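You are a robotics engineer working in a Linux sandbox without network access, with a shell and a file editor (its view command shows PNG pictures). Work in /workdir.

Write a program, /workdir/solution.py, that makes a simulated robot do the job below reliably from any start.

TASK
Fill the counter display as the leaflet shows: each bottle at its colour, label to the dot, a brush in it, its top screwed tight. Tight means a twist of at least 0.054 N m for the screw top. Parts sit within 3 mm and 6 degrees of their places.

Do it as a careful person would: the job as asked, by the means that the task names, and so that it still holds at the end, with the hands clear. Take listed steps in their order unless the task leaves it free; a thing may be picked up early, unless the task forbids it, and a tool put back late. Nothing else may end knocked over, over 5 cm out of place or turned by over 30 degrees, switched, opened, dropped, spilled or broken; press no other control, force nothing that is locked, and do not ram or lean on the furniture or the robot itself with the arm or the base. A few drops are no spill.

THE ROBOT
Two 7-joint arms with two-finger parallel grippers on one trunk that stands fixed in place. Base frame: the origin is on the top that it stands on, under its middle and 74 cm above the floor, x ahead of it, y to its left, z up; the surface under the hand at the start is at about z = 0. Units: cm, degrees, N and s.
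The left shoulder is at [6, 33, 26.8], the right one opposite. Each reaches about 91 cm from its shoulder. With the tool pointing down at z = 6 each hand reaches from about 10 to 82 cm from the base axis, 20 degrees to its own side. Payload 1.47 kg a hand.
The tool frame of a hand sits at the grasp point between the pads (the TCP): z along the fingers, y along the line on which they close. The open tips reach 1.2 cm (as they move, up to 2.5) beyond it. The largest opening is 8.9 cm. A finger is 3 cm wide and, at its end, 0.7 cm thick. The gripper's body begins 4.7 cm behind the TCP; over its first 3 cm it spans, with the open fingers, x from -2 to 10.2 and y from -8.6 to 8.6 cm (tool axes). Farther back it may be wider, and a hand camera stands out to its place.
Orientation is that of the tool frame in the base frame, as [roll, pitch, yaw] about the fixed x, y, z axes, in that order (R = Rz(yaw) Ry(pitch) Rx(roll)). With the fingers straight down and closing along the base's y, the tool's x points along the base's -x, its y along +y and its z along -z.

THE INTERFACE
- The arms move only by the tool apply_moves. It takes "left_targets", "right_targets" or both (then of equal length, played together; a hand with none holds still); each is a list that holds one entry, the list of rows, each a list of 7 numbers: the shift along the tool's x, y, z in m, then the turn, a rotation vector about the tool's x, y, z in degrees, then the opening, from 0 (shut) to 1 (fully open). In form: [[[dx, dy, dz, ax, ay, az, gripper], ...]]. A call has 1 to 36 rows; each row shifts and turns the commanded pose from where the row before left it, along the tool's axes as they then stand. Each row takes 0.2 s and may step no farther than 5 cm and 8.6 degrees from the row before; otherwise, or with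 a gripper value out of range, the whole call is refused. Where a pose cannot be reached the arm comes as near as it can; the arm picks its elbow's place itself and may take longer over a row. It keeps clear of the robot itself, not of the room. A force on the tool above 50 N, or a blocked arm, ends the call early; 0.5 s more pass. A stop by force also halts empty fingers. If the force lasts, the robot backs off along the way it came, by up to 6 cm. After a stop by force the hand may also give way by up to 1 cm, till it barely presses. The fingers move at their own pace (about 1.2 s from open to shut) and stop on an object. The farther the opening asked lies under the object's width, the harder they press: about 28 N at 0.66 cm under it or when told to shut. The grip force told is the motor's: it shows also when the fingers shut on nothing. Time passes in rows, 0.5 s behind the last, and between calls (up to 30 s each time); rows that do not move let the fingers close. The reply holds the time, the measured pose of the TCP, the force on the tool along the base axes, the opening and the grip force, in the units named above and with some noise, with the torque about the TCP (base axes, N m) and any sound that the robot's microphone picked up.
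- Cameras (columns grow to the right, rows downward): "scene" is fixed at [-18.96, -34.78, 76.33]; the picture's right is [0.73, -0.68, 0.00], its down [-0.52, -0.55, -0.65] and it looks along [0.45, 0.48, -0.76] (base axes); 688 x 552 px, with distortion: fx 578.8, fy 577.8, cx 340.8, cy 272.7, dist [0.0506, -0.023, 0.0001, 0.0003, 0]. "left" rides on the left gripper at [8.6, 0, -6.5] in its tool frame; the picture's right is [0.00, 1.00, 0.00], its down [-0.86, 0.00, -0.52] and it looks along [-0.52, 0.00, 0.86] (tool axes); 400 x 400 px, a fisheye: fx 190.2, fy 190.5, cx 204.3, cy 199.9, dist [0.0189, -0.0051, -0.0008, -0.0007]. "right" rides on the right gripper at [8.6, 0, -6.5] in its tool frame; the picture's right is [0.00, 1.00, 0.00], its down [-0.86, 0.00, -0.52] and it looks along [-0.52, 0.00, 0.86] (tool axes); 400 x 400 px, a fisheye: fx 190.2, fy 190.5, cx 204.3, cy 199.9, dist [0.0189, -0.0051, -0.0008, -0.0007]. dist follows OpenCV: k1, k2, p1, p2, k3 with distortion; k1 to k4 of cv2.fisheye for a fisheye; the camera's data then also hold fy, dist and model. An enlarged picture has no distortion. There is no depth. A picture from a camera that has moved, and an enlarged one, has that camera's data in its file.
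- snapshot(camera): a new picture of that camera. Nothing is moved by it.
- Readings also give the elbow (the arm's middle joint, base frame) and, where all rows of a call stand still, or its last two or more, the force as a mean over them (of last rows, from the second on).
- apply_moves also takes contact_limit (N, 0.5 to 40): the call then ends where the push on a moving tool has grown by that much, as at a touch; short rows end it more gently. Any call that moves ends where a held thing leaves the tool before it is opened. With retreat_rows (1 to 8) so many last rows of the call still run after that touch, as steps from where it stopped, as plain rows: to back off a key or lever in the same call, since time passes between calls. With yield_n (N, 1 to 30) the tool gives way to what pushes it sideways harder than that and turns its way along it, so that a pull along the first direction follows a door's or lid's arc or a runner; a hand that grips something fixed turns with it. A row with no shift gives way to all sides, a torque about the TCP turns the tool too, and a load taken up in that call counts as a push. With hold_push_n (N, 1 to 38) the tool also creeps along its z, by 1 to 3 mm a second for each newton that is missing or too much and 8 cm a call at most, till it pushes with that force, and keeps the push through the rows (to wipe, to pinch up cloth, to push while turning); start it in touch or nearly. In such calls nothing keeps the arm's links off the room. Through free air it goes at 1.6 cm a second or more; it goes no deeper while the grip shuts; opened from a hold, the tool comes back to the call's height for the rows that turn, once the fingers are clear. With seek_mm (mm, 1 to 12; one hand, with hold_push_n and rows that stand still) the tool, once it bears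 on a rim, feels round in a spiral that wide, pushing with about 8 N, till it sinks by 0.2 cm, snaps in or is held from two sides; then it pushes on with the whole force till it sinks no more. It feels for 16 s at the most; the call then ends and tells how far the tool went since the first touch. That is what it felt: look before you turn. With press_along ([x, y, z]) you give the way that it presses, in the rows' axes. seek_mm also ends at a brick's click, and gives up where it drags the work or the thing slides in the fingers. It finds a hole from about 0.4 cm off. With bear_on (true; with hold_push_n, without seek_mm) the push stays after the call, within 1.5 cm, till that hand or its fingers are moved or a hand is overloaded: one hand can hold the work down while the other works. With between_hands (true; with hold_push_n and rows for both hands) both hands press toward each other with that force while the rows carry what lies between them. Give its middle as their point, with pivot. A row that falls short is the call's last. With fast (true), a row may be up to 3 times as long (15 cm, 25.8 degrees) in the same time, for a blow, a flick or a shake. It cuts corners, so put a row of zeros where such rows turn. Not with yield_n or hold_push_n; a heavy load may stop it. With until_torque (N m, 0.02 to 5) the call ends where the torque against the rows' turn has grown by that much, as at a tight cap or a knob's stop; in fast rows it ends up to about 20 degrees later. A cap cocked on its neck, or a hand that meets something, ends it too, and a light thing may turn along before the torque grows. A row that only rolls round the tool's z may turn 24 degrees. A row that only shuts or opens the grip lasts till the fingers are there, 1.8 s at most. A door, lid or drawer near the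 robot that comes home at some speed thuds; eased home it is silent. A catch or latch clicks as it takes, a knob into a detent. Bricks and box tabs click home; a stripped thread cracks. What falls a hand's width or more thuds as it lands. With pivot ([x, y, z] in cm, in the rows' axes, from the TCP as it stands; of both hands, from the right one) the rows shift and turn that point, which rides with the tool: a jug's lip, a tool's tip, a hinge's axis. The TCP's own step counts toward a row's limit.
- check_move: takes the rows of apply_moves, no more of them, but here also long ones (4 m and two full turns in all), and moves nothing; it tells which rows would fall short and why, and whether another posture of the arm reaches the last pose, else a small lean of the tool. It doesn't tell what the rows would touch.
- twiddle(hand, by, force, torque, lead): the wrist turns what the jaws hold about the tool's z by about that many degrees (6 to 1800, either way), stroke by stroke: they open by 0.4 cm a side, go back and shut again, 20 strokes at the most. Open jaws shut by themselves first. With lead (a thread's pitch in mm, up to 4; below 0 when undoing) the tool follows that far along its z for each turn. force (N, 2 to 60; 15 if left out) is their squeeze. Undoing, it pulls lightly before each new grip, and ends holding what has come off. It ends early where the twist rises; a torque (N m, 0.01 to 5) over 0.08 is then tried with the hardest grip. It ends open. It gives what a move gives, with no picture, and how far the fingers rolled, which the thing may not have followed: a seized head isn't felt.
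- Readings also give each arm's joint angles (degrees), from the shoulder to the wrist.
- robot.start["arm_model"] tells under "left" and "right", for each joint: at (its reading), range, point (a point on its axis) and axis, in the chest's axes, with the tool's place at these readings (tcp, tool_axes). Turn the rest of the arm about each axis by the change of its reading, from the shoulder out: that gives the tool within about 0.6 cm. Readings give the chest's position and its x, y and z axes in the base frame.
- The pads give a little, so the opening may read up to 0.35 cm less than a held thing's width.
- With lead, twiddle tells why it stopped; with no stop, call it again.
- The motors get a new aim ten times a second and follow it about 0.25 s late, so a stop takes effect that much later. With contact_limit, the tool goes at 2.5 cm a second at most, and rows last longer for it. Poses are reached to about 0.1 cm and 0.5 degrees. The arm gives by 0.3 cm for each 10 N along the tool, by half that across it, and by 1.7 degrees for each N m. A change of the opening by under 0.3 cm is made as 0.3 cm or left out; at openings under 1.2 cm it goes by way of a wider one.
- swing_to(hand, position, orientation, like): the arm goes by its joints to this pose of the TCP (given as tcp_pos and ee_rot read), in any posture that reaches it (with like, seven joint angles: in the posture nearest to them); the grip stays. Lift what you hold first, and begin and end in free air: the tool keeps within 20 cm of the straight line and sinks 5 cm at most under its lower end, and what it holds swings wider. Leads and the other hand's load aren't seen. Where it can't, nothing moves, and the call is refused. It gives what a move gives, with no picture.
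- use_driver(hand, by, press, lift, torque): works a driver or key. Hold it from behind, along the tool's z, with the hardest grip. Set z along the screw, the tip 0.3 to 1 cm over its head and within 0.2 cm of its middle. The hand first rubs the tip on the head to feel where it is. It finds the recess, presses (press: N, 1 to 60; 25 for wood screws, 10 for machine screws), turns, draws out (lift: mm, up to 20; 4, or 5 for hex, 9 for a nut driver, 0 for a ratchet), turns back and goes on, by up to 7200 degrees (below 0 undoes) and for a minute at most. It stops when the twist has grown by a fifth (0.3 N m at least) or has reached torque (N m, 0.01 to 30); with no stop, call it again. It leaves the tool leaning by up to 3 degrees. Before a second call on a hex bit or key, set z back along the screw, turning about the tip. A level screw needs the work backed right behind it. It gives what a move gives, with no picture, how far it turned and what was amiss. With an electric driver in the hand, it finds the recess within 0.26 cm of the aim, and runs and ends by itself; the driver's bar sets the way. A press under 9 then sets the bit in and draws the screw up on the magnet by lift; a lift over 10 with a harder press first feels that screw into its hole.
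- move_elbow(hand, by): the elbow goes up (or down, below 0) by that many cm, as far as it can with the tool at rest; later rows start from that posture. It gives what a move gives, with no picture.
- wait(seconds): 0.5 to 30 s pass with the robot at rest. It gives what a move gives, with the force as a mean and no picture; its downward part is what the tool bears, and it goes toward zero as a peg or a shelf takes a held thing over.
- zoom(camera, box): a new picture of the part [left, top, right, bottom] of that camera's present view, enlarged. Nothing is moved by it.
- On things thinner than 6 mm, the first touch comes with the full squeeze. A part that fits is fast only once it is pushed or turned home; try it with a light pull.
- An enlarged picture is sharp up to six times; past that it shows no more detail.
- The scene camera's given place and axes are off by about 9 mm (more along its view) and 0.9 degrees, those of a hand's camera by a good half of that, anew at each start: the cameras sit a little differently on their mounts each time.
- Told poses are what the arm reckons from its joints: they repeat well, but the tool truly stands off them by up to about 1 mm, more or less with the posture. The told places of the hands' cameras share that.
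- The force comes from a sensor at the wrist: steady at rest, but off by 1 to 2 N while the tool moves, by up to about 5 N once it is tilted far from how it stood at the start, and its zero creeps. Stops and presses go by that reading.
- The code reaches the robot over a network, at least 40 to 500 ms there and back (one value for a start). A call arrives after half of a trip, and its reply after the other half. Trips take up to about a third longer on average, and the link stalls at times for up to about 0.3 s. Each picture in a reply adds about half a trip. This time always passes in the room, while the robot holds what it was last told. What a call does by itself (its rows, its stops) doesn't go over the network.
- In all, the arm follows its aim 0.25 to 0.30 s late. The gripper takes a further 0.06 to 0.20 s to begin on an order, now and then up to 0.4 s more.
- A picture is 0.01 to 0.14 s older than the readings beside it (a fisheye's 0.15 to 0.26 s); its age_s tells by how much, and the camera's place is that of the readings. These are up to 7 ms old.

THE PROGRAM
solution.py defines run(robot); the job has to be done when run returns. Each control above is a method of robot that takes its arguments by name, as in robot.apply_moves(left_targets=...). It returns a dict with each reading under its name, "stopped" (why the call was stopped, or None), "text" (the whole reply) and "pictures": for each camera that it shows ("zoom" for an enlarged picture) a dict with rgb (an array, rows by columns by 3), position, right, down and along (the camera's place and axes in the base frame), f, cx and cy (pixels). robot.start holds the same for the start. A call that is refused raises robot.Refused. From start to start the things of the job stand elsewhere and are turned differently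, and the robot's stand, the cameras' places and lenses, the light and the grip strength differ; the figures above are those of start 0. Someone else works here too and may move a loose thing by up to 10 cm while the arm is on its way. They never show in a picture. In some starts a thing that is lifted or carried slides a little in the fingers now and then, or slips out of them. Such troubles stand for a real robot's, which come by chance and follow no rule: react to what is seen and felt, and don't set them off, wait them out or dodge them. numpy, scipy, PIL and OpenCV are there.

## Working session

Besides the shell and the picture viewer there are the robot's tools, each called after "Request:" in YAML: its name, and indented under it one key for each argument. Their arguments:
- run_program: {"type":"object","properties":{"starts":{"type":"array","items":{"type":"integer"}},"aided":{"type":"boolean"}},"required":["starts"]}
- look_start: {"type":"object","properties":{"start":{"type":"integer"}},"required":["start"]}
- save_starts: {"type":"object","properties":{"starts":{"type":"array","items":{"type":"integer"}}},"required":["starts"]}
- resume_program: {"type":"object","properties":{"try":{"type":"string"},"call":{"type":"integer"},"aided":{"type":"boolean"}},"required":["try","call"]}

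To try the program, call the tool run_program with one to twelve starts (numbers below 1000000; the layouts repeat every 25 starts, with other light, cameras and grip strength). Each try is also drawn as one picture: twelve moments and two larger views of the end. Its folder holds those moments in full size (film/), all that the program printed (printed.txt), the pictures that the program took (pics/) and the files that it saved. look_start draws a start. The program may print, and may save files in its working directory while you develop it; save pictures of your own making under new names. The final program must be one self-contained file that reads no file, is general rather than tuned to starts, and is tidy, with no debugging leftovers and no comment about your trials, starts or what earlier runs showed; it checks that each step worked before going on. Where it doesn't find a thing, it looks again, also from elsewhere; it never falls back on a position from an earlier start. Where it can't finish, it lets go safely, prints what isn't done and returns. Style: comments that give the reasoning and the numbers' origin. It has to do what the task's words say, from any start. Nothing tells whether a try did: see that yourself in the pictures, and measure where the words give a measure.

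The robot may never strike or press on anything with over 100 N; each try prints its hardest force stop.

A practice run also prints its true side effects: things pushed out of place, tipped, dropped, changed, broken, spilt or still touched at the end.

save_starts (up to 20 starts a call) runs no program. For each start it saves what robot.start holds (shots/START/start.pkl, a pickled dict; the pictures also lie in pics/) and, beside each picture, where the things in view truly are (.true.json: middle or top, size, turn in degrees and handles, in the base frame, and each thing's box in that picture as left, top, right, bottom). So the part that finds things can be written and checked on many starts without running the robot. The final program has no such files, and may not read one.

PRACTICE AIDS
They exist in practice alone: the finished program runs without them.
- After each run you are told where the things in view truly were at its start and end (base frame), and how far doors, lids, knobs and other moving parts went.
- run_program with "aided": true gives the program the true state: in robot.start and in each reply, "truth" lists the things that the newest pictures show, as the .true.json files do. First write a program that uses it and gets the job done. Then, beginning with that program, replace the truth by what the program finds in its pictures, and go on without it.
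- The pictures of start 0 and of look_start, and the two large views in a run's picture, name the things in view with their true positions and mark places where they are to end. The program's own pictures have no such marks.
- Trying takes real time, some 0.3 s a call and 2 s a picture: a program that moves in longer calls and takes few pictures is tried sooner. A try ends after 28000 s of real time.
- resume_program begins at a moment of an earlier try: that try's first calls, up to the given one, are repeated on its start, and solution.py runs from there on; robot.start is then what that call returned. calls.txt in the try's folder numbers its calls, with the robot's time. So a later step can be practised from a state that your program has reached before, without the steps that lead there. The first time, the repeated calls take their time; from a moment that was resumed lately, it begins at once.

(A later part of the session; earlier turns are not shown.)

```bash
cd /workdir/src; cat 50_room.py
```

```text
# ======================================================================================
# The room, and ways through it
# ======================================================================================

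# The robot's own fixed parts: the post with its plate, pole and head, and for each arm
# a flange, a column and the plugs behind it.
POLE = Pose((0, 0, 11), rot("y", -16.7))
FIXTURES = [(Pose((0, 0, 2)), (10, 10, 4), 5), (Pose((0, 0, 6)), (8, 8, 5), 4),
            (Pose((-2, 0, 9.3)), (18, 5.6, 3.6), 0), (POLE @ Pose((0, 0, 35)), (3.4, 3.4, 72), 1.7),
            (Pose((-20, 0, 81)), (16, 16, 12), 0)]
for _y in (-33, 33):
    FIXTURES += [(Pose((6, _y, 0.5)), (12.7, 12.7, 1.0), 6.35),
                 (Pose((6, _y, 8)), (9.4, 9.4, 16), 4.7), (Pose((-1, _y, 3)), (7, 5, 4), 1)]

# The balls (x, y, z, radius) round the post and the columns that the robot won't enter.
GUARDED = vec((0, 0, 3.4, 4.6), (0, 0, 8.2, 2.7),
              *[(*POLE.at((0, 0, z)), 1.4) for z in range(0, 60, 3)],
              *[(6 + x, y, z, radius) for y in (-33, 33) for x, z, radius
                in ((1.6, 6.4, 6.5), (-2.5, 6.4, 6.6), (1.6, 14.2, 5.3), (-0.8, 13.3, 6.2))])

# The air to leave round each part. The links get most: the robot picks its elbow's place.
FINGER_AIR, BODY_AIR, LINK_AIR, WALL_AIR = 0.1, 0.5, 2.0, 1.5
# The guards are known to about SURE_AIR; where nothing else goes, the robot is asked for less.
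ROBOT_AIR, SURE_AIR = -0.4, 0.6
TRAVEL_AIR = 1.5    # added on the way from one place to another
SWING_AIR = 1.5     # a swing strays from the planned way, as the robot picks its own posture
HIGHEST_THING = 12.0
# Away from its work a hand stays over the height of a bottle, as one may have been moved.
TRAVEL_FLOOR = 5.2
# The leaflet's stand and two wooden risers stand along the far side of the table.
FURNITURE_FROM, FURNITURE_HEIGHT, RISER_HEIGHT = 40.0, 28.0, 12.0
FAR_SIDE, NEAR_SIDE = 66.0, -38.0   # a wall stands behind them; the robot's back is unseen


class Furniture:
    """All the space on the far side that no picture has seen through.

    A line of sight is free as far as the table, a known thing or the top of a riser.
    """

    def __init__(self):
        self.corner = vec(FURNITURE_FROM - 12, -110, 0.5)
        self.cells = self.corner + grid(*map(np.arange, (62, 221, FURNITURE_HEIGHT + 12)))
        self.unseen = ((self.cells[..., 0] >= FURNITURE_FROM)
                       & (self.cells[..., 2] < FURNITURE_HEIGHT))
        self.carve([], [])

    def carve(self, pictures, things):
        for picture in pictures:
            camera = picture.camera
            depth = cv2.erode(picture.bare, np.ones((2, 2))) * 1000
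            for pose, size, _ in (box for thing in things for box in thing.boxes()):
                if pose.p[0] > FURNITURE_FROM - 15:
                    behind = np.float32(norm(pose.p - camera.p) + max(size) / 2 + 1)
                    depth = np.maximum(depth, behind * picture.cover(pose, vec(*size) + 1.4))
            cells = self.cells[self.unseen]
            hidden = picture.sample(cv2.erode(depth, np.ones((2, 2))), cells) < norm(cells - camera.p)
            over_wood = (cells[:, 2] > RISER_HEIGHT + 1) & (picture.sample(picture.wood, cells) > 0.9)
            self.unseen[self.unseen] = hidden & ~over_wood
        # Small clouds in the air are only where the hands stood in the way of each view.
        parts, _ = ndimage.label(ndimage.binary_opening(self.unseen, np.ones((2, 2, 1))))
        filled = (parts > 0) & (np.bincount(parts.ravel())[parts] > 1000)
        self.field = ndimage.distance_transform_edt(~filled) - 0.8

    def distance(self, points):
        cells = np.moveaxis(points - self.corner, -1, 0)
        return ndimage.map_coordinates(self.field, cells, order=1, mode="nearest")


class Room:
    """What is known to be in the hands' way."""

    def __init__(self, hands):
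        self.hands, self.things = hands, []
        # Nothing is assumed about the room beyond the part of the top that was seen.
        self.sides = [-52.0, 52.0]
        self.furniture = Furniture()

    def all(self, kind):
        return [thing for thing in self.things if thing.kind == kind]

    def shift(self, thing, pose):
        """Note a thing's new pose; what sits in it goes along."""
        for rider in self.things:
            if rider.base is thing:
                rider.pose = pose @ thing.pose.inverse() @ rider.pose
        thing.pose = pose

    def ground(self, point):
        """The place under a point: on the table, or on the top of a block."""
        for block in self.things:
            pose, size, _ = block.boxes()[0]
            if block.kind in BLOCKS and within(pose.local(point), 0, vec(*size[:2]) / 2):
                return vec(point[0], point[1], size[2])
        return point * (1, 1, 0)

    def other(self, hand):
        return next(other for other in self.hands if other is not hand)

    def parking(self, hand, work):
        """A posture out of the other hand's way: the arm stands up over its base.

        The shoulder is broad, so it turns its narrow side to work that is close by.
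        """
        to_work = hand.arm.mirror @ (work - hand.arm.shoulder)
        posture = vec(0, -25, 0, 55, 0, 35, 0)
        parked = np.abs(hand.posture - posture)[1:].max() < 20
        posture[0] = hand.posture[0] if parked else np.clip(hand.posture[0], -90, 90)
        if norm(to_work[:2]) < 28:
            narrow = np.clip(heading(to_work), -170, 170)
            if not parked or abs(narrow - posture[0]) > 12:
                posture[0] = narrow
        return hand.posture if parked and posture[0] == hand.posture[0] else posture

    def distance(self, points, solids, floor):
        """From points to a floor, the walls, the furniture and the given solids."""
        x, y, z = np.moveaxis(points, -1, 0)
        d = np.min([y - self.sides[0], self.sides[1] - y, x - NEAR_SIDE, FAR_SIDE - x], axis=0)
        d = np.min([d - WALL_AIR, z - floor, self.furniture.distance(points)], axis=0)
        if not self.things:     # before the table is mapped, things may stand anywhere
            d = np.minimum(d, z - HIGHEST_THING)
        low = z < HIGHEST_THING + 10
        if solids is not None and low.any():
            d[low] = np.minimum(d[low], solids.distance(points[low]))
        return d


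class Obstacles:
    """The room as one arm meets it, with the other arm in a given posture."""

    fixtures = Solids(FIXTURES)

    def __init__(self, room, hand, other_posture, skip=()):
        self.room, self.hand, self.arm = room, hand, hand.arm
        self.floor, self.robot_air = 0.0, ROBOT_AIR
        boxes = [box for thing in room.things if thing not in skip and thing is not hand.load
                 for box in thing.boxes()]
        self.solids = Solids(boxes) if boxes else None
        other = room.other(hand)
        tcp, R, links = other.arm.forward(other_posture[None])
        balls = hand_balls(FULL_OPENING)[FINGER_BALLS // 2 - 5:]
        self.other = np.vstack([np.c_[links[0], BALLS[:, 3] + GUARD],
                                np.c_[Pose(tcp[0], R[0]).at(balls[:, :3]), balls[:, 3] + 2.0]])
        self.guarded = np.vstack([GUARDED, self.other])

    def widened(self, robot_air, floor=0.0):
        wider = copy.copy(self)
        wider.floor, wider.robot_air = floor, robot_air
        return wider

    def for_swings(self, more_air=0.0):
        return self.widened(SWING_AIR + more_air, TRAVEL_FLOOR)

    @staticmethod
    def between(points, radii, others, other_radii):
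        square = (np.sum(points ** 2, axis=-1)[..., None] - 2 * points @ others.swapaxes(-1, -2)
                  + np.sum(others ** 2, axis=-1)[..., None, :])
        return (np.sqrt(np.abs(square)) - radii[:, None] - other_radii).min(axis=(-1, -2))

    def airs_of(self, points, radii, guards, air):
        """For each set of balls, the spare air in the room and toward the robot's guards."""
        room = np.minimum(self.room.distance(points, self.solids, self.floor) - air,
                          self.fixtures.distance(points) - np.minimum(air, BODY_AIR))
        return ((room - radii).min(axis=-1),
                self.between(points, radii + guards, self.guarded[:, :3], self.guarded[:, 3]))

    def hand_airs(self, tcp, R, balls):
        points = tcp[:, None] + balls[:, :3] @ R.swapaxes(1, 2)
        air = np.full(len(balls), BODY_AIR)
        air[:FINGER_BALLS] = FINGER_AIR
        return (*self.airs_of(points, balls[:, 3], balls[:, 4], air), points)

    def arm_airs(self, q, balls):
        tcp, R, links = self.arm.forward(q)
        *airs, points = self.hand_airs(tcp, R, balls)
        moving, thick = BALL_LINK >= 3, BALLS[:, 3] + GUARD
        room, robot = np.minimum(
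            airs, self.airs_of(links[:, moving], BALLS[moving, 3], GUARD, LINK_AIR))
        robot = np.minimum(robot, self.between(links[:, ~moving], thick[~moving],
                                               self.other[:, :3], self.other[:, 3]))
        ends = [(points, balls[:, 3] + balls[:, 4], 4),
                (links[:, BALL_LINK == 6], thick[BALL_LINK == 6], 3),
                (links[:, BALL_LINK == 5], thick[BALL_LINK == 5], 1)]
        for middles, radii, last_link in ends:
            inner = BALL_LINK <= last_link
            robot = np.minimum(robot, self.between(middles, radii, links[:, inner], thick[inner]))
        return room, robot

    def arm_spare(self, q, balls):
        """The spare air in each posture; below zero, something is too close."""
        room, robot = self.arm_airs(q, balls)
        return np.minimum(room, 2 * (robot - self.robot_air))

    def sees(self, posture, camera, target):
        """Whether the line of sight passes everything, this arm included."""
        line = np.linspace(target + UP * 0.5, camera, 40)[:-8]
        width = np.full(len(line), 0.4)
        links = self.arm.forward(posture[None])[2][0]
        blocks = [self.fixtures.distance(line).min() - 0.4,
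                  self.between(line, width, self.other[:, :3], self.other[:, 3] - GUARD),
                  self.between(line, width, links, BALLS[:, 3])]
        if self.solids is not None:
            blocks.append(self.solids.distance(line).min() - 0.4)
        return min(blocks) > 0

    def dots_in_sight(self, display, tool, balls):
        """How many of the display's dots the hand's camera would see well from a pose."""
        camera = Pose(tool.at(CAMERA_PLACE), tool.R @ CAMERA_AXES)
        dots = display.at(DOTS)
        ways = unit(dots - camera.p)
        dots = dots[(ways @ camera.R[:, 2] > 0.62) & (ways[:, 2] < -0.5)]
        if not len(dots):
            return 0
        ends = dots[:, None] + circle(DOT_RADIUS + 0.15, 0.1, 6)
        lines = np.linspace(ends, camera.p, 40, axis=2)[:, :, 1:-7].reshape(len(dots), -1, 3)
        past_hand = self.between(lines, np.full(lines.shape[1], 0.1), tool.at(balls[:, :3]),
                                 balls[:, 3])
        return int(np.sum((past_hand > 0) & (self.solids.distance(lines).min(axis=1) > 0)))

    def way_out(self, posture, balls, more_air=0.0):
        """The nearest posture, in a straight line from this one, that has room for a swing."""
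        wider = self.for_swings(more_air)
        if wider.arm_spare(posture[None], balls)[0] >= 0:
            return posture
        start = self.arm.pose(posture)
        least = min(0.0, self.arm_spare(posture[None], balls)[0] - 0.05)
        ways = vec(UP, *[unit(level(yaw) + UP * rise)
                         for rise in (1, 0) for yaw in range(0, 360, 30)])
        q = np.tile(posture, (len(ways), 1))
        for distance in range(2, 21, 2):
            reached = self.arm.follow(q, Pose(start.p + distance * ways, start.R))
            fine = (self.arm.slack(reached) > 1) & (np.abs(reached - q).max(axis=1) < 20)
            q, ways = reached[fine], ways[fine]
            fine = self.arm_spare(q, balls) >= least if len(q) else []
            q, ways = q[fine], ways[fine]
            if not len(q):
                return None
            spare = wider.arm_spare(q, balls)
            if spare.max() >= 0:
                return q[spare.argmax()]
        return None

    def postures(self, poses, balls, count=1):
        """The best postures that lead straight through the poses, as (cost, first, last)."""
        path = along_path(poses, 3.0, 20.0)
        room, robot, _ = self.hand_airs(np.array([pose.p for pose in path]),
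                                        np.array([pose.R for pose in path]), balls)
        if room.min() < 0 or robot.min() < ROBOT_AIR:
            return []
        first = self.arm.inverse(poses[0])
        first = first[self.arm.slack(first) > 3]
        # An upright elbow (third and fifth joint near zero) keeps the arm over the things
        # and clear of the post; a straight wrist or arm makes the joints race, and a wrist
        # that is bent backward has a long way back.
        cost = (np.abs(first[:, [2, 4]]).sum(axis=1) / 120 + np.abs(first[:, 0]) / 400
                + np.maximum(np.abs(first[:, 2]) - 55, 0) / 40
                + np.abs(first - self.hand.posture).max(axis=1) / 500
                + np.clip(25 - first[:, 5], 0, 25) / 10
                + np.maximum(50 - first[:, 3], 0) / 10)
        for failed in self.hand.failed_postures:
            distance, turned = self.arm.pose(failed).gap(poses[0])
            cost += (5 * np.maximum(1 - np.abs(first - failed).max(axis=1) / 40, 0)
                     + 2 * (distance < HOVER + 1 and turned < 10))
        alive, q = np.arange(len(first)), first
        least = np.tile(vec(1.5, SWING_AIR + 0.5), (len(first), 1))
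        for pose in path:
            if not len(alive):
                return []
            reached = self.arm.follow(q, pose)
            fine = (self.arm.slack(reached) > 2) & (np.abs(reached - q).max(axis=1) < 30)
            alive, q = alive[fine], reached[fine]
            if len(alive):
                least[alive] = np.minimum(least[alive], np.transpose(self.arm_airs(q, balls)))
                cost[alive] += np.maximum(10 - self.arm.slack(q), 0) / (10 * len(path))
                fine = np.all(least[alive] >= (0, ROBOT_AIR), axis=1)
                alive, q = alive[fine], q[fine]
        cost = (cost[alive] + (vec(1.5, SWING_AIR + 0.5) - least[alive]) @ (0.8, 1.0)
                + 3 * np.maximum(SURE_AIR - least[alive, 1], 0))
        best = ((cost[i], first[alive[i]], q[i]) for i in np.argsort(cost)[:count + 1])
        return list(itertools.islice((ends for ends in best if all(
            self.way_out(end, balls) is not None for end in ends[1:len(poses) + 1])), count))

    def free_roll(self, posture, way):
        """How many degrees the tool can turn about a top, one way (1) or the other (-1)."""
        start, q = self.arm.pose(posture), [posture]
        for angle in range(15, 346, 15):
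            pose = Pose(start.p, rot("z", -way * angle) @ start.R)
            reached = self.arm.follow(q[-1][None], pose)[0]
            if self.arm.slack(reached) < 1.5 or np.abs(reached - q[-1]).max() > 25:
                break
            q.append(reached)
        balls = hand_balls(TOP_WIDTH + LET_GO["top"])
        spare = self.widened(SURE_AIR).arm_spare(np.array(q), balls)
        return 15 * (np.argmin(np.append(spare >= min(0, spare[0] - 0.05), False)) - 1)

    def route(self, goal, balls, keep_up, seed):
        """Postures that lead from the present one to the goal by straight joint moves.

        keep_up is a direction in the tool frame that has to stay about upright.
        """
        start = self.hand.posture
        ends = np.array([start, goal])
        end_places, end_axes, _ = self.arm.forward(ends)
        end_spares = self.arm_spare(ends, balls) - 0.1
        # The wrist can't change over to its other side (the sixth joint's sign) without a lean.
        lean = 0.9 if start[5] * goal[5] > 0 and seed < 2 else 0.35
        if keep_up is not None:
            lean = min(lean, (end_axes @ keep_up)[:, 2].min() - 0.05)

        def is_free(a, b):
            q = np.linspace(a, b, int(np.abs(b - a)[:6].max() / 2 + abs(b - a)[6] / 6) + 3)
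            tcp, R, _ = self.arm.forward(q)
            if keep_up is not None and (R @ keep_up)[:, 2].min() < lean:
                return False
            # Near either end the way can't be roomier than that end itself.
            gain = 0.1 + 0.1 * np.maximum(-end_spares, 0)
            need = (end_spares + gain * norm(tcp[:, None] - end_places)).min(axis=1)
            need = np.minimum(need, TRAVEL_AIR if seed < 2 else 0.3)
            return all((self.arm_spare(q[part], balls) >= need[part]).all()
                       for part in (np.s_[::5], np.s_[:]))

        def raised(q, by):
            pose = self.arm.pose(q).shifted(by)
            if keep_up is not None and lean > 0.5:
                now = pose.R @ keep_up
                pose.R = turn(np.degrees(np.cross(now, UP))) @ pose.R
            return self.arm.follow(q[None], pose, 8)[0]

        if is_free(start, goal):
            return [goal]
        # Two trees grow from the ends: first just upward, then by turns from a twig and toward
        # a place between the ends, ever more at random.
        random = np.random.default_rng(seed)
        trees = [[[start]], [[goal]]]
        for attempt in range(1200):
            smaller = min(trees, key=len)
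            if attempt < 8:
                via = raised(ends[attempt % 2], UP * (5, 10, 16, 24)[attempt // 2])
            elif attempt % 2 and attempt > 60:
                twig = smaller[random.integers(len(smaller))][-1]
                via = raised(twig + random.normal(0, 15, 7), random.normal(2 * UP, 3))
            else:
                spread = min(attempt / 2, 50)
                via = start + random.uniform(-0.1, 1.1) * (goal - start)
                via = raised(via + random.normal(0, spread, 7), UP * random.uniform(0, 15))
            if self.arm.slack(via) < 3 or self.arm_spare(via[None], balls)[0] < 0:
                continue
            links = [next((branch for branch in sorted(tree, key=lambda b: (
                len(b) * 15 + norm(b[-1] - via)))[:3] if is_free(branch[-1], via)), None)
                for tree in trees]
            if all(links):
                way = links[0] + [via] + links[1][::-1]
                for i in range(len(way) - 2, 0, -1):
                    if is_free(way[i - 1], way[i + 1]):
                        del way[i]
                return way[1:]
            for tree, branch in zip(trees, links):
                if branch:
                    tree.append(branch + [via])
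        return None


def ranked(options, solve, usual=0.5):
    """Solutions in the order of their whole cost, solving no more options than needed.

    options are (cost, option); solve(option) gives None or (further cost, solution). An
    option that is still unsolved is taken to have the usual further cost.
    """
    solved = []
    for index, (cost, option) in enumerate(sorted(options, key=lambda pair: pair[0])[:1500]):
        while solved and solved[0][0] < cost + usual:
            yield heapq.heappop(solved)[2]
        answer = solve(option)
        if answer is not None:
            heapq.heappush(solved, (cost + answer[0], index, answer[1]))
    yield from (solution for _, _, solution in sorted(solved))


class Mover:
    """Takes a hand to a posture, after the other arm has got out of the way."""

    def __init__(self, room):
        self.room, self.working = room, None

    def obstacles(self, hand, work=None, skip=()):
        """With the other arm as it stands, or as it will be parked for work at this place."""
        other = self.room.other(hand)
        posture = other.posture if work is None else self.room.parking(other, work)
        return Obstacles(self.room, hand, posture, skip)

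    @staticmethod
    def balls(hand):
        balls = hand_balls(hand.asked if hand.load is None else hand.opening)
        return balls if hand.load is None else with_load(balls, hand.load.kind, hand.hold)

    def travel(self, hand, goal, pose=None):
        """Swing to a posture; out of a cramped place and into one, go in a straight line."""
        obstacles, balls = self.obstacles(hand), self.balls(hand)
        pose = pose or hand.arm.pose(goal)
        is_open_bottle = hand.load is not None and hand.load.kind == "bottle"
        for attempt in range(4):
            more_air = (0.0, 1.5, 0.0, 3.0)[attempt]
            out, entry = (obstacles.way_out(q, balls, more_air) for q in (hand.posture, goal))
            if out is not None and np.any(out != hand.posture):
                by = hand.arm.pose(out).p - hand.arm.pose(hand.posture).p
                hand.move(hand.aim.shifted(by), rest=0)
            way = obstacles.for_swings(more_air).route(
                goal if entry is None else entry, balls,
                hand.hold.R[:, 2] if is_open_bottle else None, attempt)
            try:
                for posture in self.short_swings(hand, way or []):
                    self.swing(hand, posture, pose if np.all(posture == goal) else None)
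            except Refusal:
                continue
            if way is not None:
                if np.any(way[-1] != goal):
                    hand.move(pose, rest=0)
                return
        hand.failed_postures.append(goal)
        raise Trouble(f"there is no free way for the {hand.side} arm")

    def swing(self, hand, posture, pose, halvings=2):
        """What the robot refuses in one swing, it often does in two."""
        try:
            hand.swing(posture, pose)
        except Refusal:
            if not halvings or np.abs(posture - hand.posture).max() < 10:
                raise
            self.swing(hand, (hand.posture + posture) / 2, None, halvings - 1)
            self.swing(hand, posture, pose, halvings - 1)
        if np.abs(posture - hand.posture).max() > 35:
            dbg("OTHER POSTURE", posture, hand.posture)  # DBG
            raise Refusal("the robot chose another posture, from which the way isn't checked")

    @staticmethod
    def short_swings(hand, way):
        """The way in swings so short that the robot takes them instead of finding its own."""
        for a, b in zip([hand.posture] + way, way):
            for count in itertools.count(1):
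                q = np.linspace(a, b, 4 * count + 1)
                tcp = hand.arm.forward(q)[0]
                bulge = tcp[2::4] - (tcp[:-1:4] + tcp[4::4]) / 2
                if norm(bulge).max() < 8 and bulge[:, 2].min() > -2:
                    break
            yield from (*q[4:-1:4], b)

    def park(self, hand, work):
        posture = self.room.parking(hand, work)
        if np.abs(posture - hand.posture).max() < 1:
            return None
        q = np.linspace(np.append(hand.posture[0], posture[1:]), posture, 12)
        if self.obstacles(hand).for_swings().arm_spare(q, self.balls(hand)).min() >= 0:
            with contextlib.suppress(Trouble):
                return self.travel(hand, posture)
        self.stand_back(self.room.other(hand))
        return self.travel(hand, posture)

    def stand_back(self, hand):
        """Take a hand to its own side, so that the other shoulder has room to turn."""
        obstacles = self.obstacles(hand)
        for yaw in (0, 45, -45, 90, -90, 180):
            pose = Pose((32, 0.6 * hand.arm.shoulder[1], 26), rot("z", yaw) @ hand.aim.R)
            for _, posture, _ in obstacles.postures([pose], self.balls(hand)):
                return self.travel(hand, posture, pose)
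        return None

    def go(self, hand, posture, pose, work):
        self.park(self.room.other(hand), work)
        self.working = hand
        self.travel(hand, posture, pose)

    def cost_of(self, hand):
        """Changing hands takes time."""
        return 0.0 if hand is self.working else 0.8
```

```bash
cd /workdir/src; cat 60_display.py 65_map.py 66_close.py
```

```text
# ======================================================================================
# Finding the display, and learning from its dots how the cameras sit
# ======================================================================================

def search_display(picture, near, reach, yaws):
    """The display's rough pose: a dark slab with a row of bright dots along one side."""
    points = patch(near, reach + 20, 0.3, DISPLAY_TOP)
    bright = np.minimum(np.exp(picture.logs.max(axis=2) - picture.table[1]), 1.0)
    pixels = picture.project(points)
    bright = np.where(picture.inside(pixels), picture.read(bright, pixels), 0.5)
    bare = picture.read(picture.bare, pixels)
    kernel = patch((0, 0), 20, 0.3, 0)

    def scores(yaw):
        local = kernel @ rot("z", yaw)
        slab = within(local, (0, 3.3), (15.7, 4.7))
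        round_it = within(local, (0, 3.3), (18, 7)) & ~within(local, (0, 3.3), (16.5, 5.5))
        to_dot = np.hypot(local[..., 0] % 5 - 2.5, local[..., 1])
        between = slab & (np.abs(local[..., 1]) < 1.4) & (to_dot > 1.3)
        dots = slab & (to_dot < DOT_RADIUS) & (np.abs(local[..., 0]) < 15)
        # Bare table inside the slab counts heavily: the dots alone also fit a pitch further on.
        return (correlate(bright, contrast(dots, between))
                + correlate(bare, 0.5 * round_it / round_it.sum() - 1.5 * slab / slab.sum()))

    score, pose = best_place(points, scores, yaws, near, reach)
    return pose if score > 0.5 else None


def measure_dots(picture, display, reach):
    """The middles of the dots that are wholly in view, by their white rings."""
    radius = norm(patch((0, 0), 1.25, 0.05, 0))
    weights = contrast((radius > 0.7) & (radius < DOT_RADIUS), (radius > 1.0) & (radius < 1.25))
    found = {}
    for k, guess in enumerate(display.at(DOTS)):
        if not picture.inside(picture.project(guess), 5):
            continue
        points = patch(guess, reach + 1.3, 0.05, DISPLAY_TOP)
        score = correlate(picture.sample(picture.white, points), weights)
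        _, rough = best_place(points, lambda _: score, [0], guess, reach)
        dot, fitting, growth = fit_outline([(picture, picture.white)],
                                           circle(DOT_RADIUS, DISPLAY_TOP, 48), rough, 2,
                                           (0.25, 0.12, 0.06))
        if fitting > 0.85 and abs(growth) < 0.1:
            found[k] = dot.raised(DISPLAY_TOP).p
    return found


def display_from_dots(dots, display):
    """The pose that puts the dots where they were seen; few dots change the yaw little."""
    model, seen = DOTS[list(dots)], np.array(list(dots.values()))
    along = (model - model.mean(axis=0))[:, 0] @ (seen - seen.mean(axis=0))
    yaw = heading(along + 30 * display.R[:, 0])
    return upright((seen - model @ rot("z", yaw).T).mean(axis=0) * (1, 1, 0), yaw)


def calibrate(mount, sightings, display):
    """Set the camera's mount so that the dots stand still from view to view.

    sightings are a picture, a dot's number and the pixel at which that dot is seen. Gives
    the display's pose and the miss that is left, in cm.
    """
    def misses(x):
        mount.place, mount.twist = CAMERA_PLACE + x[:3], x[3:6]
        dots = upright((x[6], x[7], 0), x[8]).at(DOTS)
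        out = [(picture.project(dots[k]) - pixel) / picture.focal
               * picture.camera.local(dots[k])[2] for picture, k, pixel in sightings]
        return np.concatenate(out + [0.01 * x[:6]])    # the told mount is a weak hint

    fit = least_squares(misses, [0] * 6 + [*display.p[:2], display.yaw], loss="soft_l1",
                        f_scale=0.05, x_scale=1.0, diff_step=None)
    left = np.sqrt(np.mean(misses(fit.x)[:-6] ** 2))
    return upright((fit.x[6], fit.x[7], 0), fit.x[8]), float(left)


# ======================================================================================
# A map of the table from many whole pictures
# ======================================================================================

class TableMap:
    """Where something stands: a place that looks bare from a few sides is empty."""

    PITCH = 0.33

    def __init__(self, pictures, xs=(-12, 56), ys=(-95, 95)):
        self.points = grid(np.arange(*xs, self.PITCH), np.arange(*ys, self.PITCH), [0])[:, :, 0]
        # Lying tops show at the lower level, and white bottles best at the upper one.
        self.sharp, self.low = self.level(pictures, 1.0)
        _, self.high = self.level(pictures, 2.4)

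    def level(self, pictures, z):
        """The least that any view shows, and the mean of the three tenths that show least."""
        views = np.full((len(pictures) + 1,) + self.points.shape[:2], np.nan, np.float32)
        for view, picture in zip(views, pictures):
            v = picture.camera.local(self.points + UP * z)
            seen = (v[..., 2] > 0.52 * norm(v)) & (norm(v) < 62)
            view[seen] = picture.read(picture.apart, picture.pixels(v[seen]))
        count = np.maximum(np.isfinite(views).sum(axis=0) * 3 // 10, 1)
        sums = np.cumsum(np.sort(np.nan_to_num(views, nan=1.0), axis=0), axis=0)
        return sums[0], np.take_along_axis(sums, count[None] - 1, axis=0)[0] / count

    def explained(self, things, margin):
        """The cells that belong to the robot or to one of these things."""
        solids = Solids(FIXTURES + [box for thing in things for box in thing.boxes()])
        return np.array([np.minimum(solids.distance(row + UP), solids.distance(row + 3 * UP))
                         for row in self.points]) < margin

    def find_block(self, kind, things, near=None, reach=None):
        """The pose of the rack or of the card's rest, by its footprint; or None."""
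        half = vec(*SHAPES[kind][0][1][:2]) / 2
        # Less one, so that the space beyond the map counts as filled.
        unexplained = np.minimum(1.5 * self.sharp, 1) * ~self.explained(things, 0.6) - 1
        kernel = patch((0, 0), half[0] + 3.5, self.PITCH, 0)

        def scores(yaw):
            local = kernel @ rot("z", yaw)
            rim = within(local, 0, half + 1.7) & ~within(local, 0, half + 0.3)
            return correlate(unexplained, contrast(within(local, 0, half), rim))

        score, pose = best_place(self.points, scores, range(-180, 0, 2), near, reach)
        dbg("block", kind, score, pose.p, pose.yaw)  # DBG
        return pose if score > 0.62 else None

    def spots(self, things):
        """Scores and places of small things that aren't among these, the likeliest first."""
        there = np.maximum(self.low, self.high) * ~self.explained(things, 0.7)
        radius = norm(patch((0, 0), 3.4, self.PITCH, 0))
        score = correlate(there - 1, contrast(radius < 0.95, (radius > 2.4) & (radius < 3.4)))
        # The table's edges and the furniture are no small things.
        disc = np.uint8(radius < 3.4)
        broad = cv2.morphologyEx(np.uint8(there > 0.5), cv2.MORPH_OPEN, disc, borderValue=1)
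        score *= 1 - 0.7 * cv2.dilate(broad, np.ones((9, 9)))
        peaks = (score == ndimage.maximum_filter(score, 9)) & (score > 0.12)
        return sorted(zip(score[peaks], self.points[peaks]), key=lambda spot: -spot[0])


# ======================================================================================
# Small things in enlarged pictures: what they are, where, and which way round
# ======================================================================================

def cylinder(radius, bottom, top):
    return np.vstack([circle(radius, bottom), circle(radius, top)])


# The convex part of each thing that stands out (of a bottle, the polish in its glass),
# and the faint parts that tell its ends apart.
CORES = {"bottle": box_corners((2.44, 2.44, 3.06)) + (0, 0, 1.83),
         "top": cylinder(TOP_WIDTH / 2, 0, TOP_LENGTH),
         "brush": cylinder(HEAD_WIDTH / 2, BRUSH_LENGTH - 1, BRUSH_LENGTH),
         "card": box_corners((CARD_LENGTH, CARD_THICKNESS, 9.8)) + (0, 0, 6.1)}
STEMS = {"bottle": cylinder(0.65, 3.7, BOTTLE_HEIGHT), "brush": cylinder(0.17, 0, 4.2)}

# How a thing can rest with its core over the origin, and the yaws that look different.
LYING = {"bottle": Pose((-1.83, 0, BOTTLE_WIDTH / 2), rot("y", 90)),
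         "top": Pose((-TOP_LENGTH / 2, 0, TOP_WIDTH / 2), rot("y", 90)),
         "brush": Pose((-4.7, 0, 0.15), rot("y", 84))}
ON_EDGE = Pose((-1.83, 0, BOTTLE_DIAGONAL / 2), rot("y", 90) @ rot("z", 45))
STANCES = [("bottle", Pose(), range(0, 90, 10)), ("bottle", LYING["bottle"], range(0, 360, 10)),
           ("bottle", ON_EDGE, range(0, 360, 10)), ("brush", LYING["brush"], range(0, 360, 6)),
           ("top", Pose(), [0]), ("top", LYING["top"], range(0, 180, 10))]


class View:
    """An enlarged picture, with what is known of the room taken out of it."""

    def __init__(self, picture, things):
        self.picture = picture
        self.foreign = picture.tinted.copy()    # 1 on what is neither the table nor a block
        known = np.zeros(self.foreign.shape, bool)
        for thing in things:
            for pose, size, _ in thing.boxes():
                if thing.kind in BLOCKS:
                    self.take_out(pose, vec(*size), thing.kind != "display")
                else:
                    known |= picture.cover(pose, size)
            for dot in DOTS if thing.kind == "display" else ():
                known |= picture.cover(thing.pose @ Pose(dot), vec(2, 2, 0) * DOT_RADIUS)
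        self.unknown = np.where(known, np.float32(0.3), self.foreign)

    def take_out(self, pose, size, is_wooden):
        """Each face has a light of its own. The rack's holes and the display are dark."""
        picture, eye = self.picture, pose.local(self.picture.camera.p)
        bright = picture.logs.max(axis=2)
        for axis in np.eye(3)[np.abs(eye) > size / 2]:
            face = pose @ Pose(np.sign(eye) * axis * size / 2)
            inner, outer = (picture.cover(face, size * (1 - axis) + more) for more in (0, 1))
            if inner.any():
                excess = bright - np.median(bright[inner])
                other = (picture.unlike(np.median(picture.tint[inner], axis=0)) * (excess > -0.7)
                         if is_wooden else np.clip(2 * excess - 0.8, 0, 1))
                self.foreign[outer] = np.minimum(self.foreign, other)[outer]


def upper_face(thing):
    heights = thing.pose.at(CORES[thing.kind])[:, 2]
    return CORES[thing.kind][heights > heights.mean() - 0.3]


def far_edges(picture, points, normals):
    """The edges of an upper face, but for those under which the thing's side is seen."""
    downward = picture.project(points - UP) - picture.project(points)
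    pixels_to_cm = picture.focal[0] / picture.camera.local(points)[:, 2]
    return np.sum(downward * normals, axis=1) < 0.15 * pixels_to_cm


def match_shape(views, thing, part, turns, reach):
    """The score and pose, near a thing's own, at which a part of it fits the views best."""
    pitch, half = 0.1, 60
    middle = thing.pose.at(part.mean(axis=0))
    points = patch(middle, reach + 6, pitch, middle[2])
    shown = [np.where(view.picture.inside(view.picture.project(points)),
                      view.picture.sample(view.unknown, points), 0.3) for view in views]
    stem = [STEMS[thing.kind]] if thing.kind in STEMS and thing.base is None else []
    stance = thing.pose.shifted(-middle * (1, 1, 0))

    def shadow(parts, pose, eye):
        mask = np.zeros((2 * half + 1,) * 2, np.float32)
        for corners in parts:
            rays = pose.at(corners) - eye
            on_plane = eye + rays * (middle[2] - eye[2]) / rays[:, 2:]
            cells = (on_plane - middle)[:, 1::-1] / pitch + half
            cv2.fillConvexPoly(mask, cv2.convexHull(np.int32(cells * 8)), 1, shift=3)
        return mask

    def scores(yaw):
        pose, total = upright(middle * (1, 1, 0), yaw) @ stance, 0.0
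        for view, image in zip(views, shown):
            plain = shadow([part] + stem, pose, view.picture.camera.p)
            whole = shadow([CORES[thing.kind]] + stem, pose, view.picture.camera.p)
            rim = cv2.dilate(whole, np.ones((3, 3)), iterations=4) - whole
            total = total + correlate(image, contrast(plain + whole, rim)) / len(views)
        return total

    score, place = best_place(points, scores, turns, middle, reach)
    return score, place @ stance


def locate(views, thing, turns=(-10, 0, 10), reach=1.0):
    """How well a small thing fits near its supposed pose, from 0 to 1, and its pose there.

    Upright sides mirror the ground: a bottle's always, the others' in some light.
    """
    is_bottle = thing.kind == "bottle"
    is_round = not is_bottle and abs(thing.pose.R[2, 2]) > 0.9
    whole, upper, found = CORES[thing.kind], upper_face(thing), []
    for part in [upper] if is_bottle else [whole, upper] if is_round else [whole]:
        score, pose = match_shape(views, thing, part, [0] if is_round else turns, reach)
        pose, fitting, growth = fit_outline([(view.picture, view.foreign) for view in views], part,
                                            pose, 2 if is_round else 3,
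                                            counts=far_edges if is_bottle else None)
        found.append(((score + fitting * (abs(growth) < 0.12)) / 2, pose))
    return max(found, key=lambda pair: pair[0])


def locate_card(picture, card):
    """The card is found by its wooden rest, as its own white may stand against the leaflet."""
    def beside_card(picture, points, _):
        corners = picture.project(card.pose.at(CORES["card"]))
        hull = cv2.convexHull(np.float32(corners))
        return vec(*[cv2.pointPolygonTest(hull, pixel, True) < -8
                     for pixel in picture.project(points).tolist()]) > 0

    warm = np.clip((picture.tint[..., 1] - picture.table[0][1] - 0.15) / 0.35, 0, 1)
    middle, size, _ = SHAPES["rest"][0]
    pose, fitting, _ = fit_outline([(picture, np.float32(warm))], box_corners(size) + middle,
                                   card.base.pose, 3, (1.0, 0.6, 0.3, 0.2, 0.12), beside_card)
    return fitting, pose @ card.base.pose.inverse() @ card.pose


def is_toppled(thing):
    return thing.kind != "top" and not thing.pose.is_upright


def recognise(views, near, reach):
    """How well the likeliest small thing about a place on the ground fits, and that thing."""
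    found = []
    for kind, stance, yaws in STANCES:
        score, pose = locate(views, Thing(kind, stance.shifted(near)), yaws, reach)
        found.append((score, Thing(kind, pose)))
    dbg("recognise", near, np.array([score for score, _ in found]))  # DBG
    # From above, a standing bottle looks much like a lying one, which is far less likely.
    return max(found, key=lambda pair: pair[0] - 0.08 * is_toppled(pair[1]))


def inked(picture, face):
    """How much fine dark print a face bears: 1 or more on a label, under 0.4 on glass."""
    steps = np.linspace(-0.78, 0.78, 48)
    bright = picture.sample(picture.logs, face.at(grid(steps, steps, [0])[:, :, 0])).mean(axis=2)
    lines = cv2.morphologyEx(cv2.blur(bright, (1, 5)), cv2.MORPH_BLACKHAT, np.ones((1, 17)))
    return float(lines.mean()) / 0.06


def hollow(picture, face):
    """How much darker a bore is than its rim: 1 or more at a top's open end."""
    bore, rim = (picture.sample(picture.logs, face.at(circle(radius, 0))).mean(axis=1)
                 for radius in (0.45, 0.78))
    return float(np.median(rim - bore)) / 0.22


END_FOR_END = Pose((0, 0, TOP_LENGTH), rot("y", 180))

# The turns that leave a thing's shape as it is, the face (z outward) that tells them apart,
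# and the measure of what marks that face.
MARKS = {"bottle": ([upright((0, 0, 0), 90 * k) for k in range(4)],
                    Pose((0, -BOTTLE_WIDTH / 2, 2.15), rot("x", 90)), inked),
         "top": ([Pose(), END_FOR_END], Pose((0, 0, 0), rot("x", 180)), hollow)}


def faces(thing):
    turns, face, _ = MARKS[thing.kind]
    return [thing.pose @ turned @ face for turned in turns]


def read_marks(view, thing):
    """Note what a view shows of a thing's faces. Tells if that turned the thing's frame."""
    if thing.kind not in MARKS:
        return False
    turns, _, measure = MARKS[thing.kind]
    # A top's rim is so narrow that its place has to be taken from this very picture.
    seen = Thing("top", locate([view], thing)[1]) if thing.kind == "top" else thing
    for k, face in enumerate(faces(seen)):
        if unit(view.picture.camera.p - face.p) @ face.R[:, 2] > 0.33:
            thing.marks[k] = np.fmax(thing.marks[k], measure(view.picture, face))
    best = int(np.nan_to_num(thing.marks, nan=0.5).argmax())
    thing.pose, thing.marks = thing.pose @ turns[best], np.roll(thing.marks, -best)
    return best != 0


def colour_at(picture, points):
    """A colour as its way from grey, at most 1 long and free of the picture's own cast."""
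    tint = np.median(picture.sample(picture.tint, points), axis=0) - picture.table[0] + TABLE_TINT
    away = (tint - GREY_TINT) * (1.15, 1.0)
    return away / (norm(away) + 0.3)


def polish_colour(picture, bottle):
    if not bottle.pose.is_upright:  # near its foot, where no label covers the polish
        return colour_at(picture, bottle.pose.at((0, 0, 0.75)) + circle(0.25, 1.2))
    upper = bottle.pose.at(upper_face(bottle))
    return colour_at(picture, upper.mean(axis=0) + circle(0.98, 0))
```

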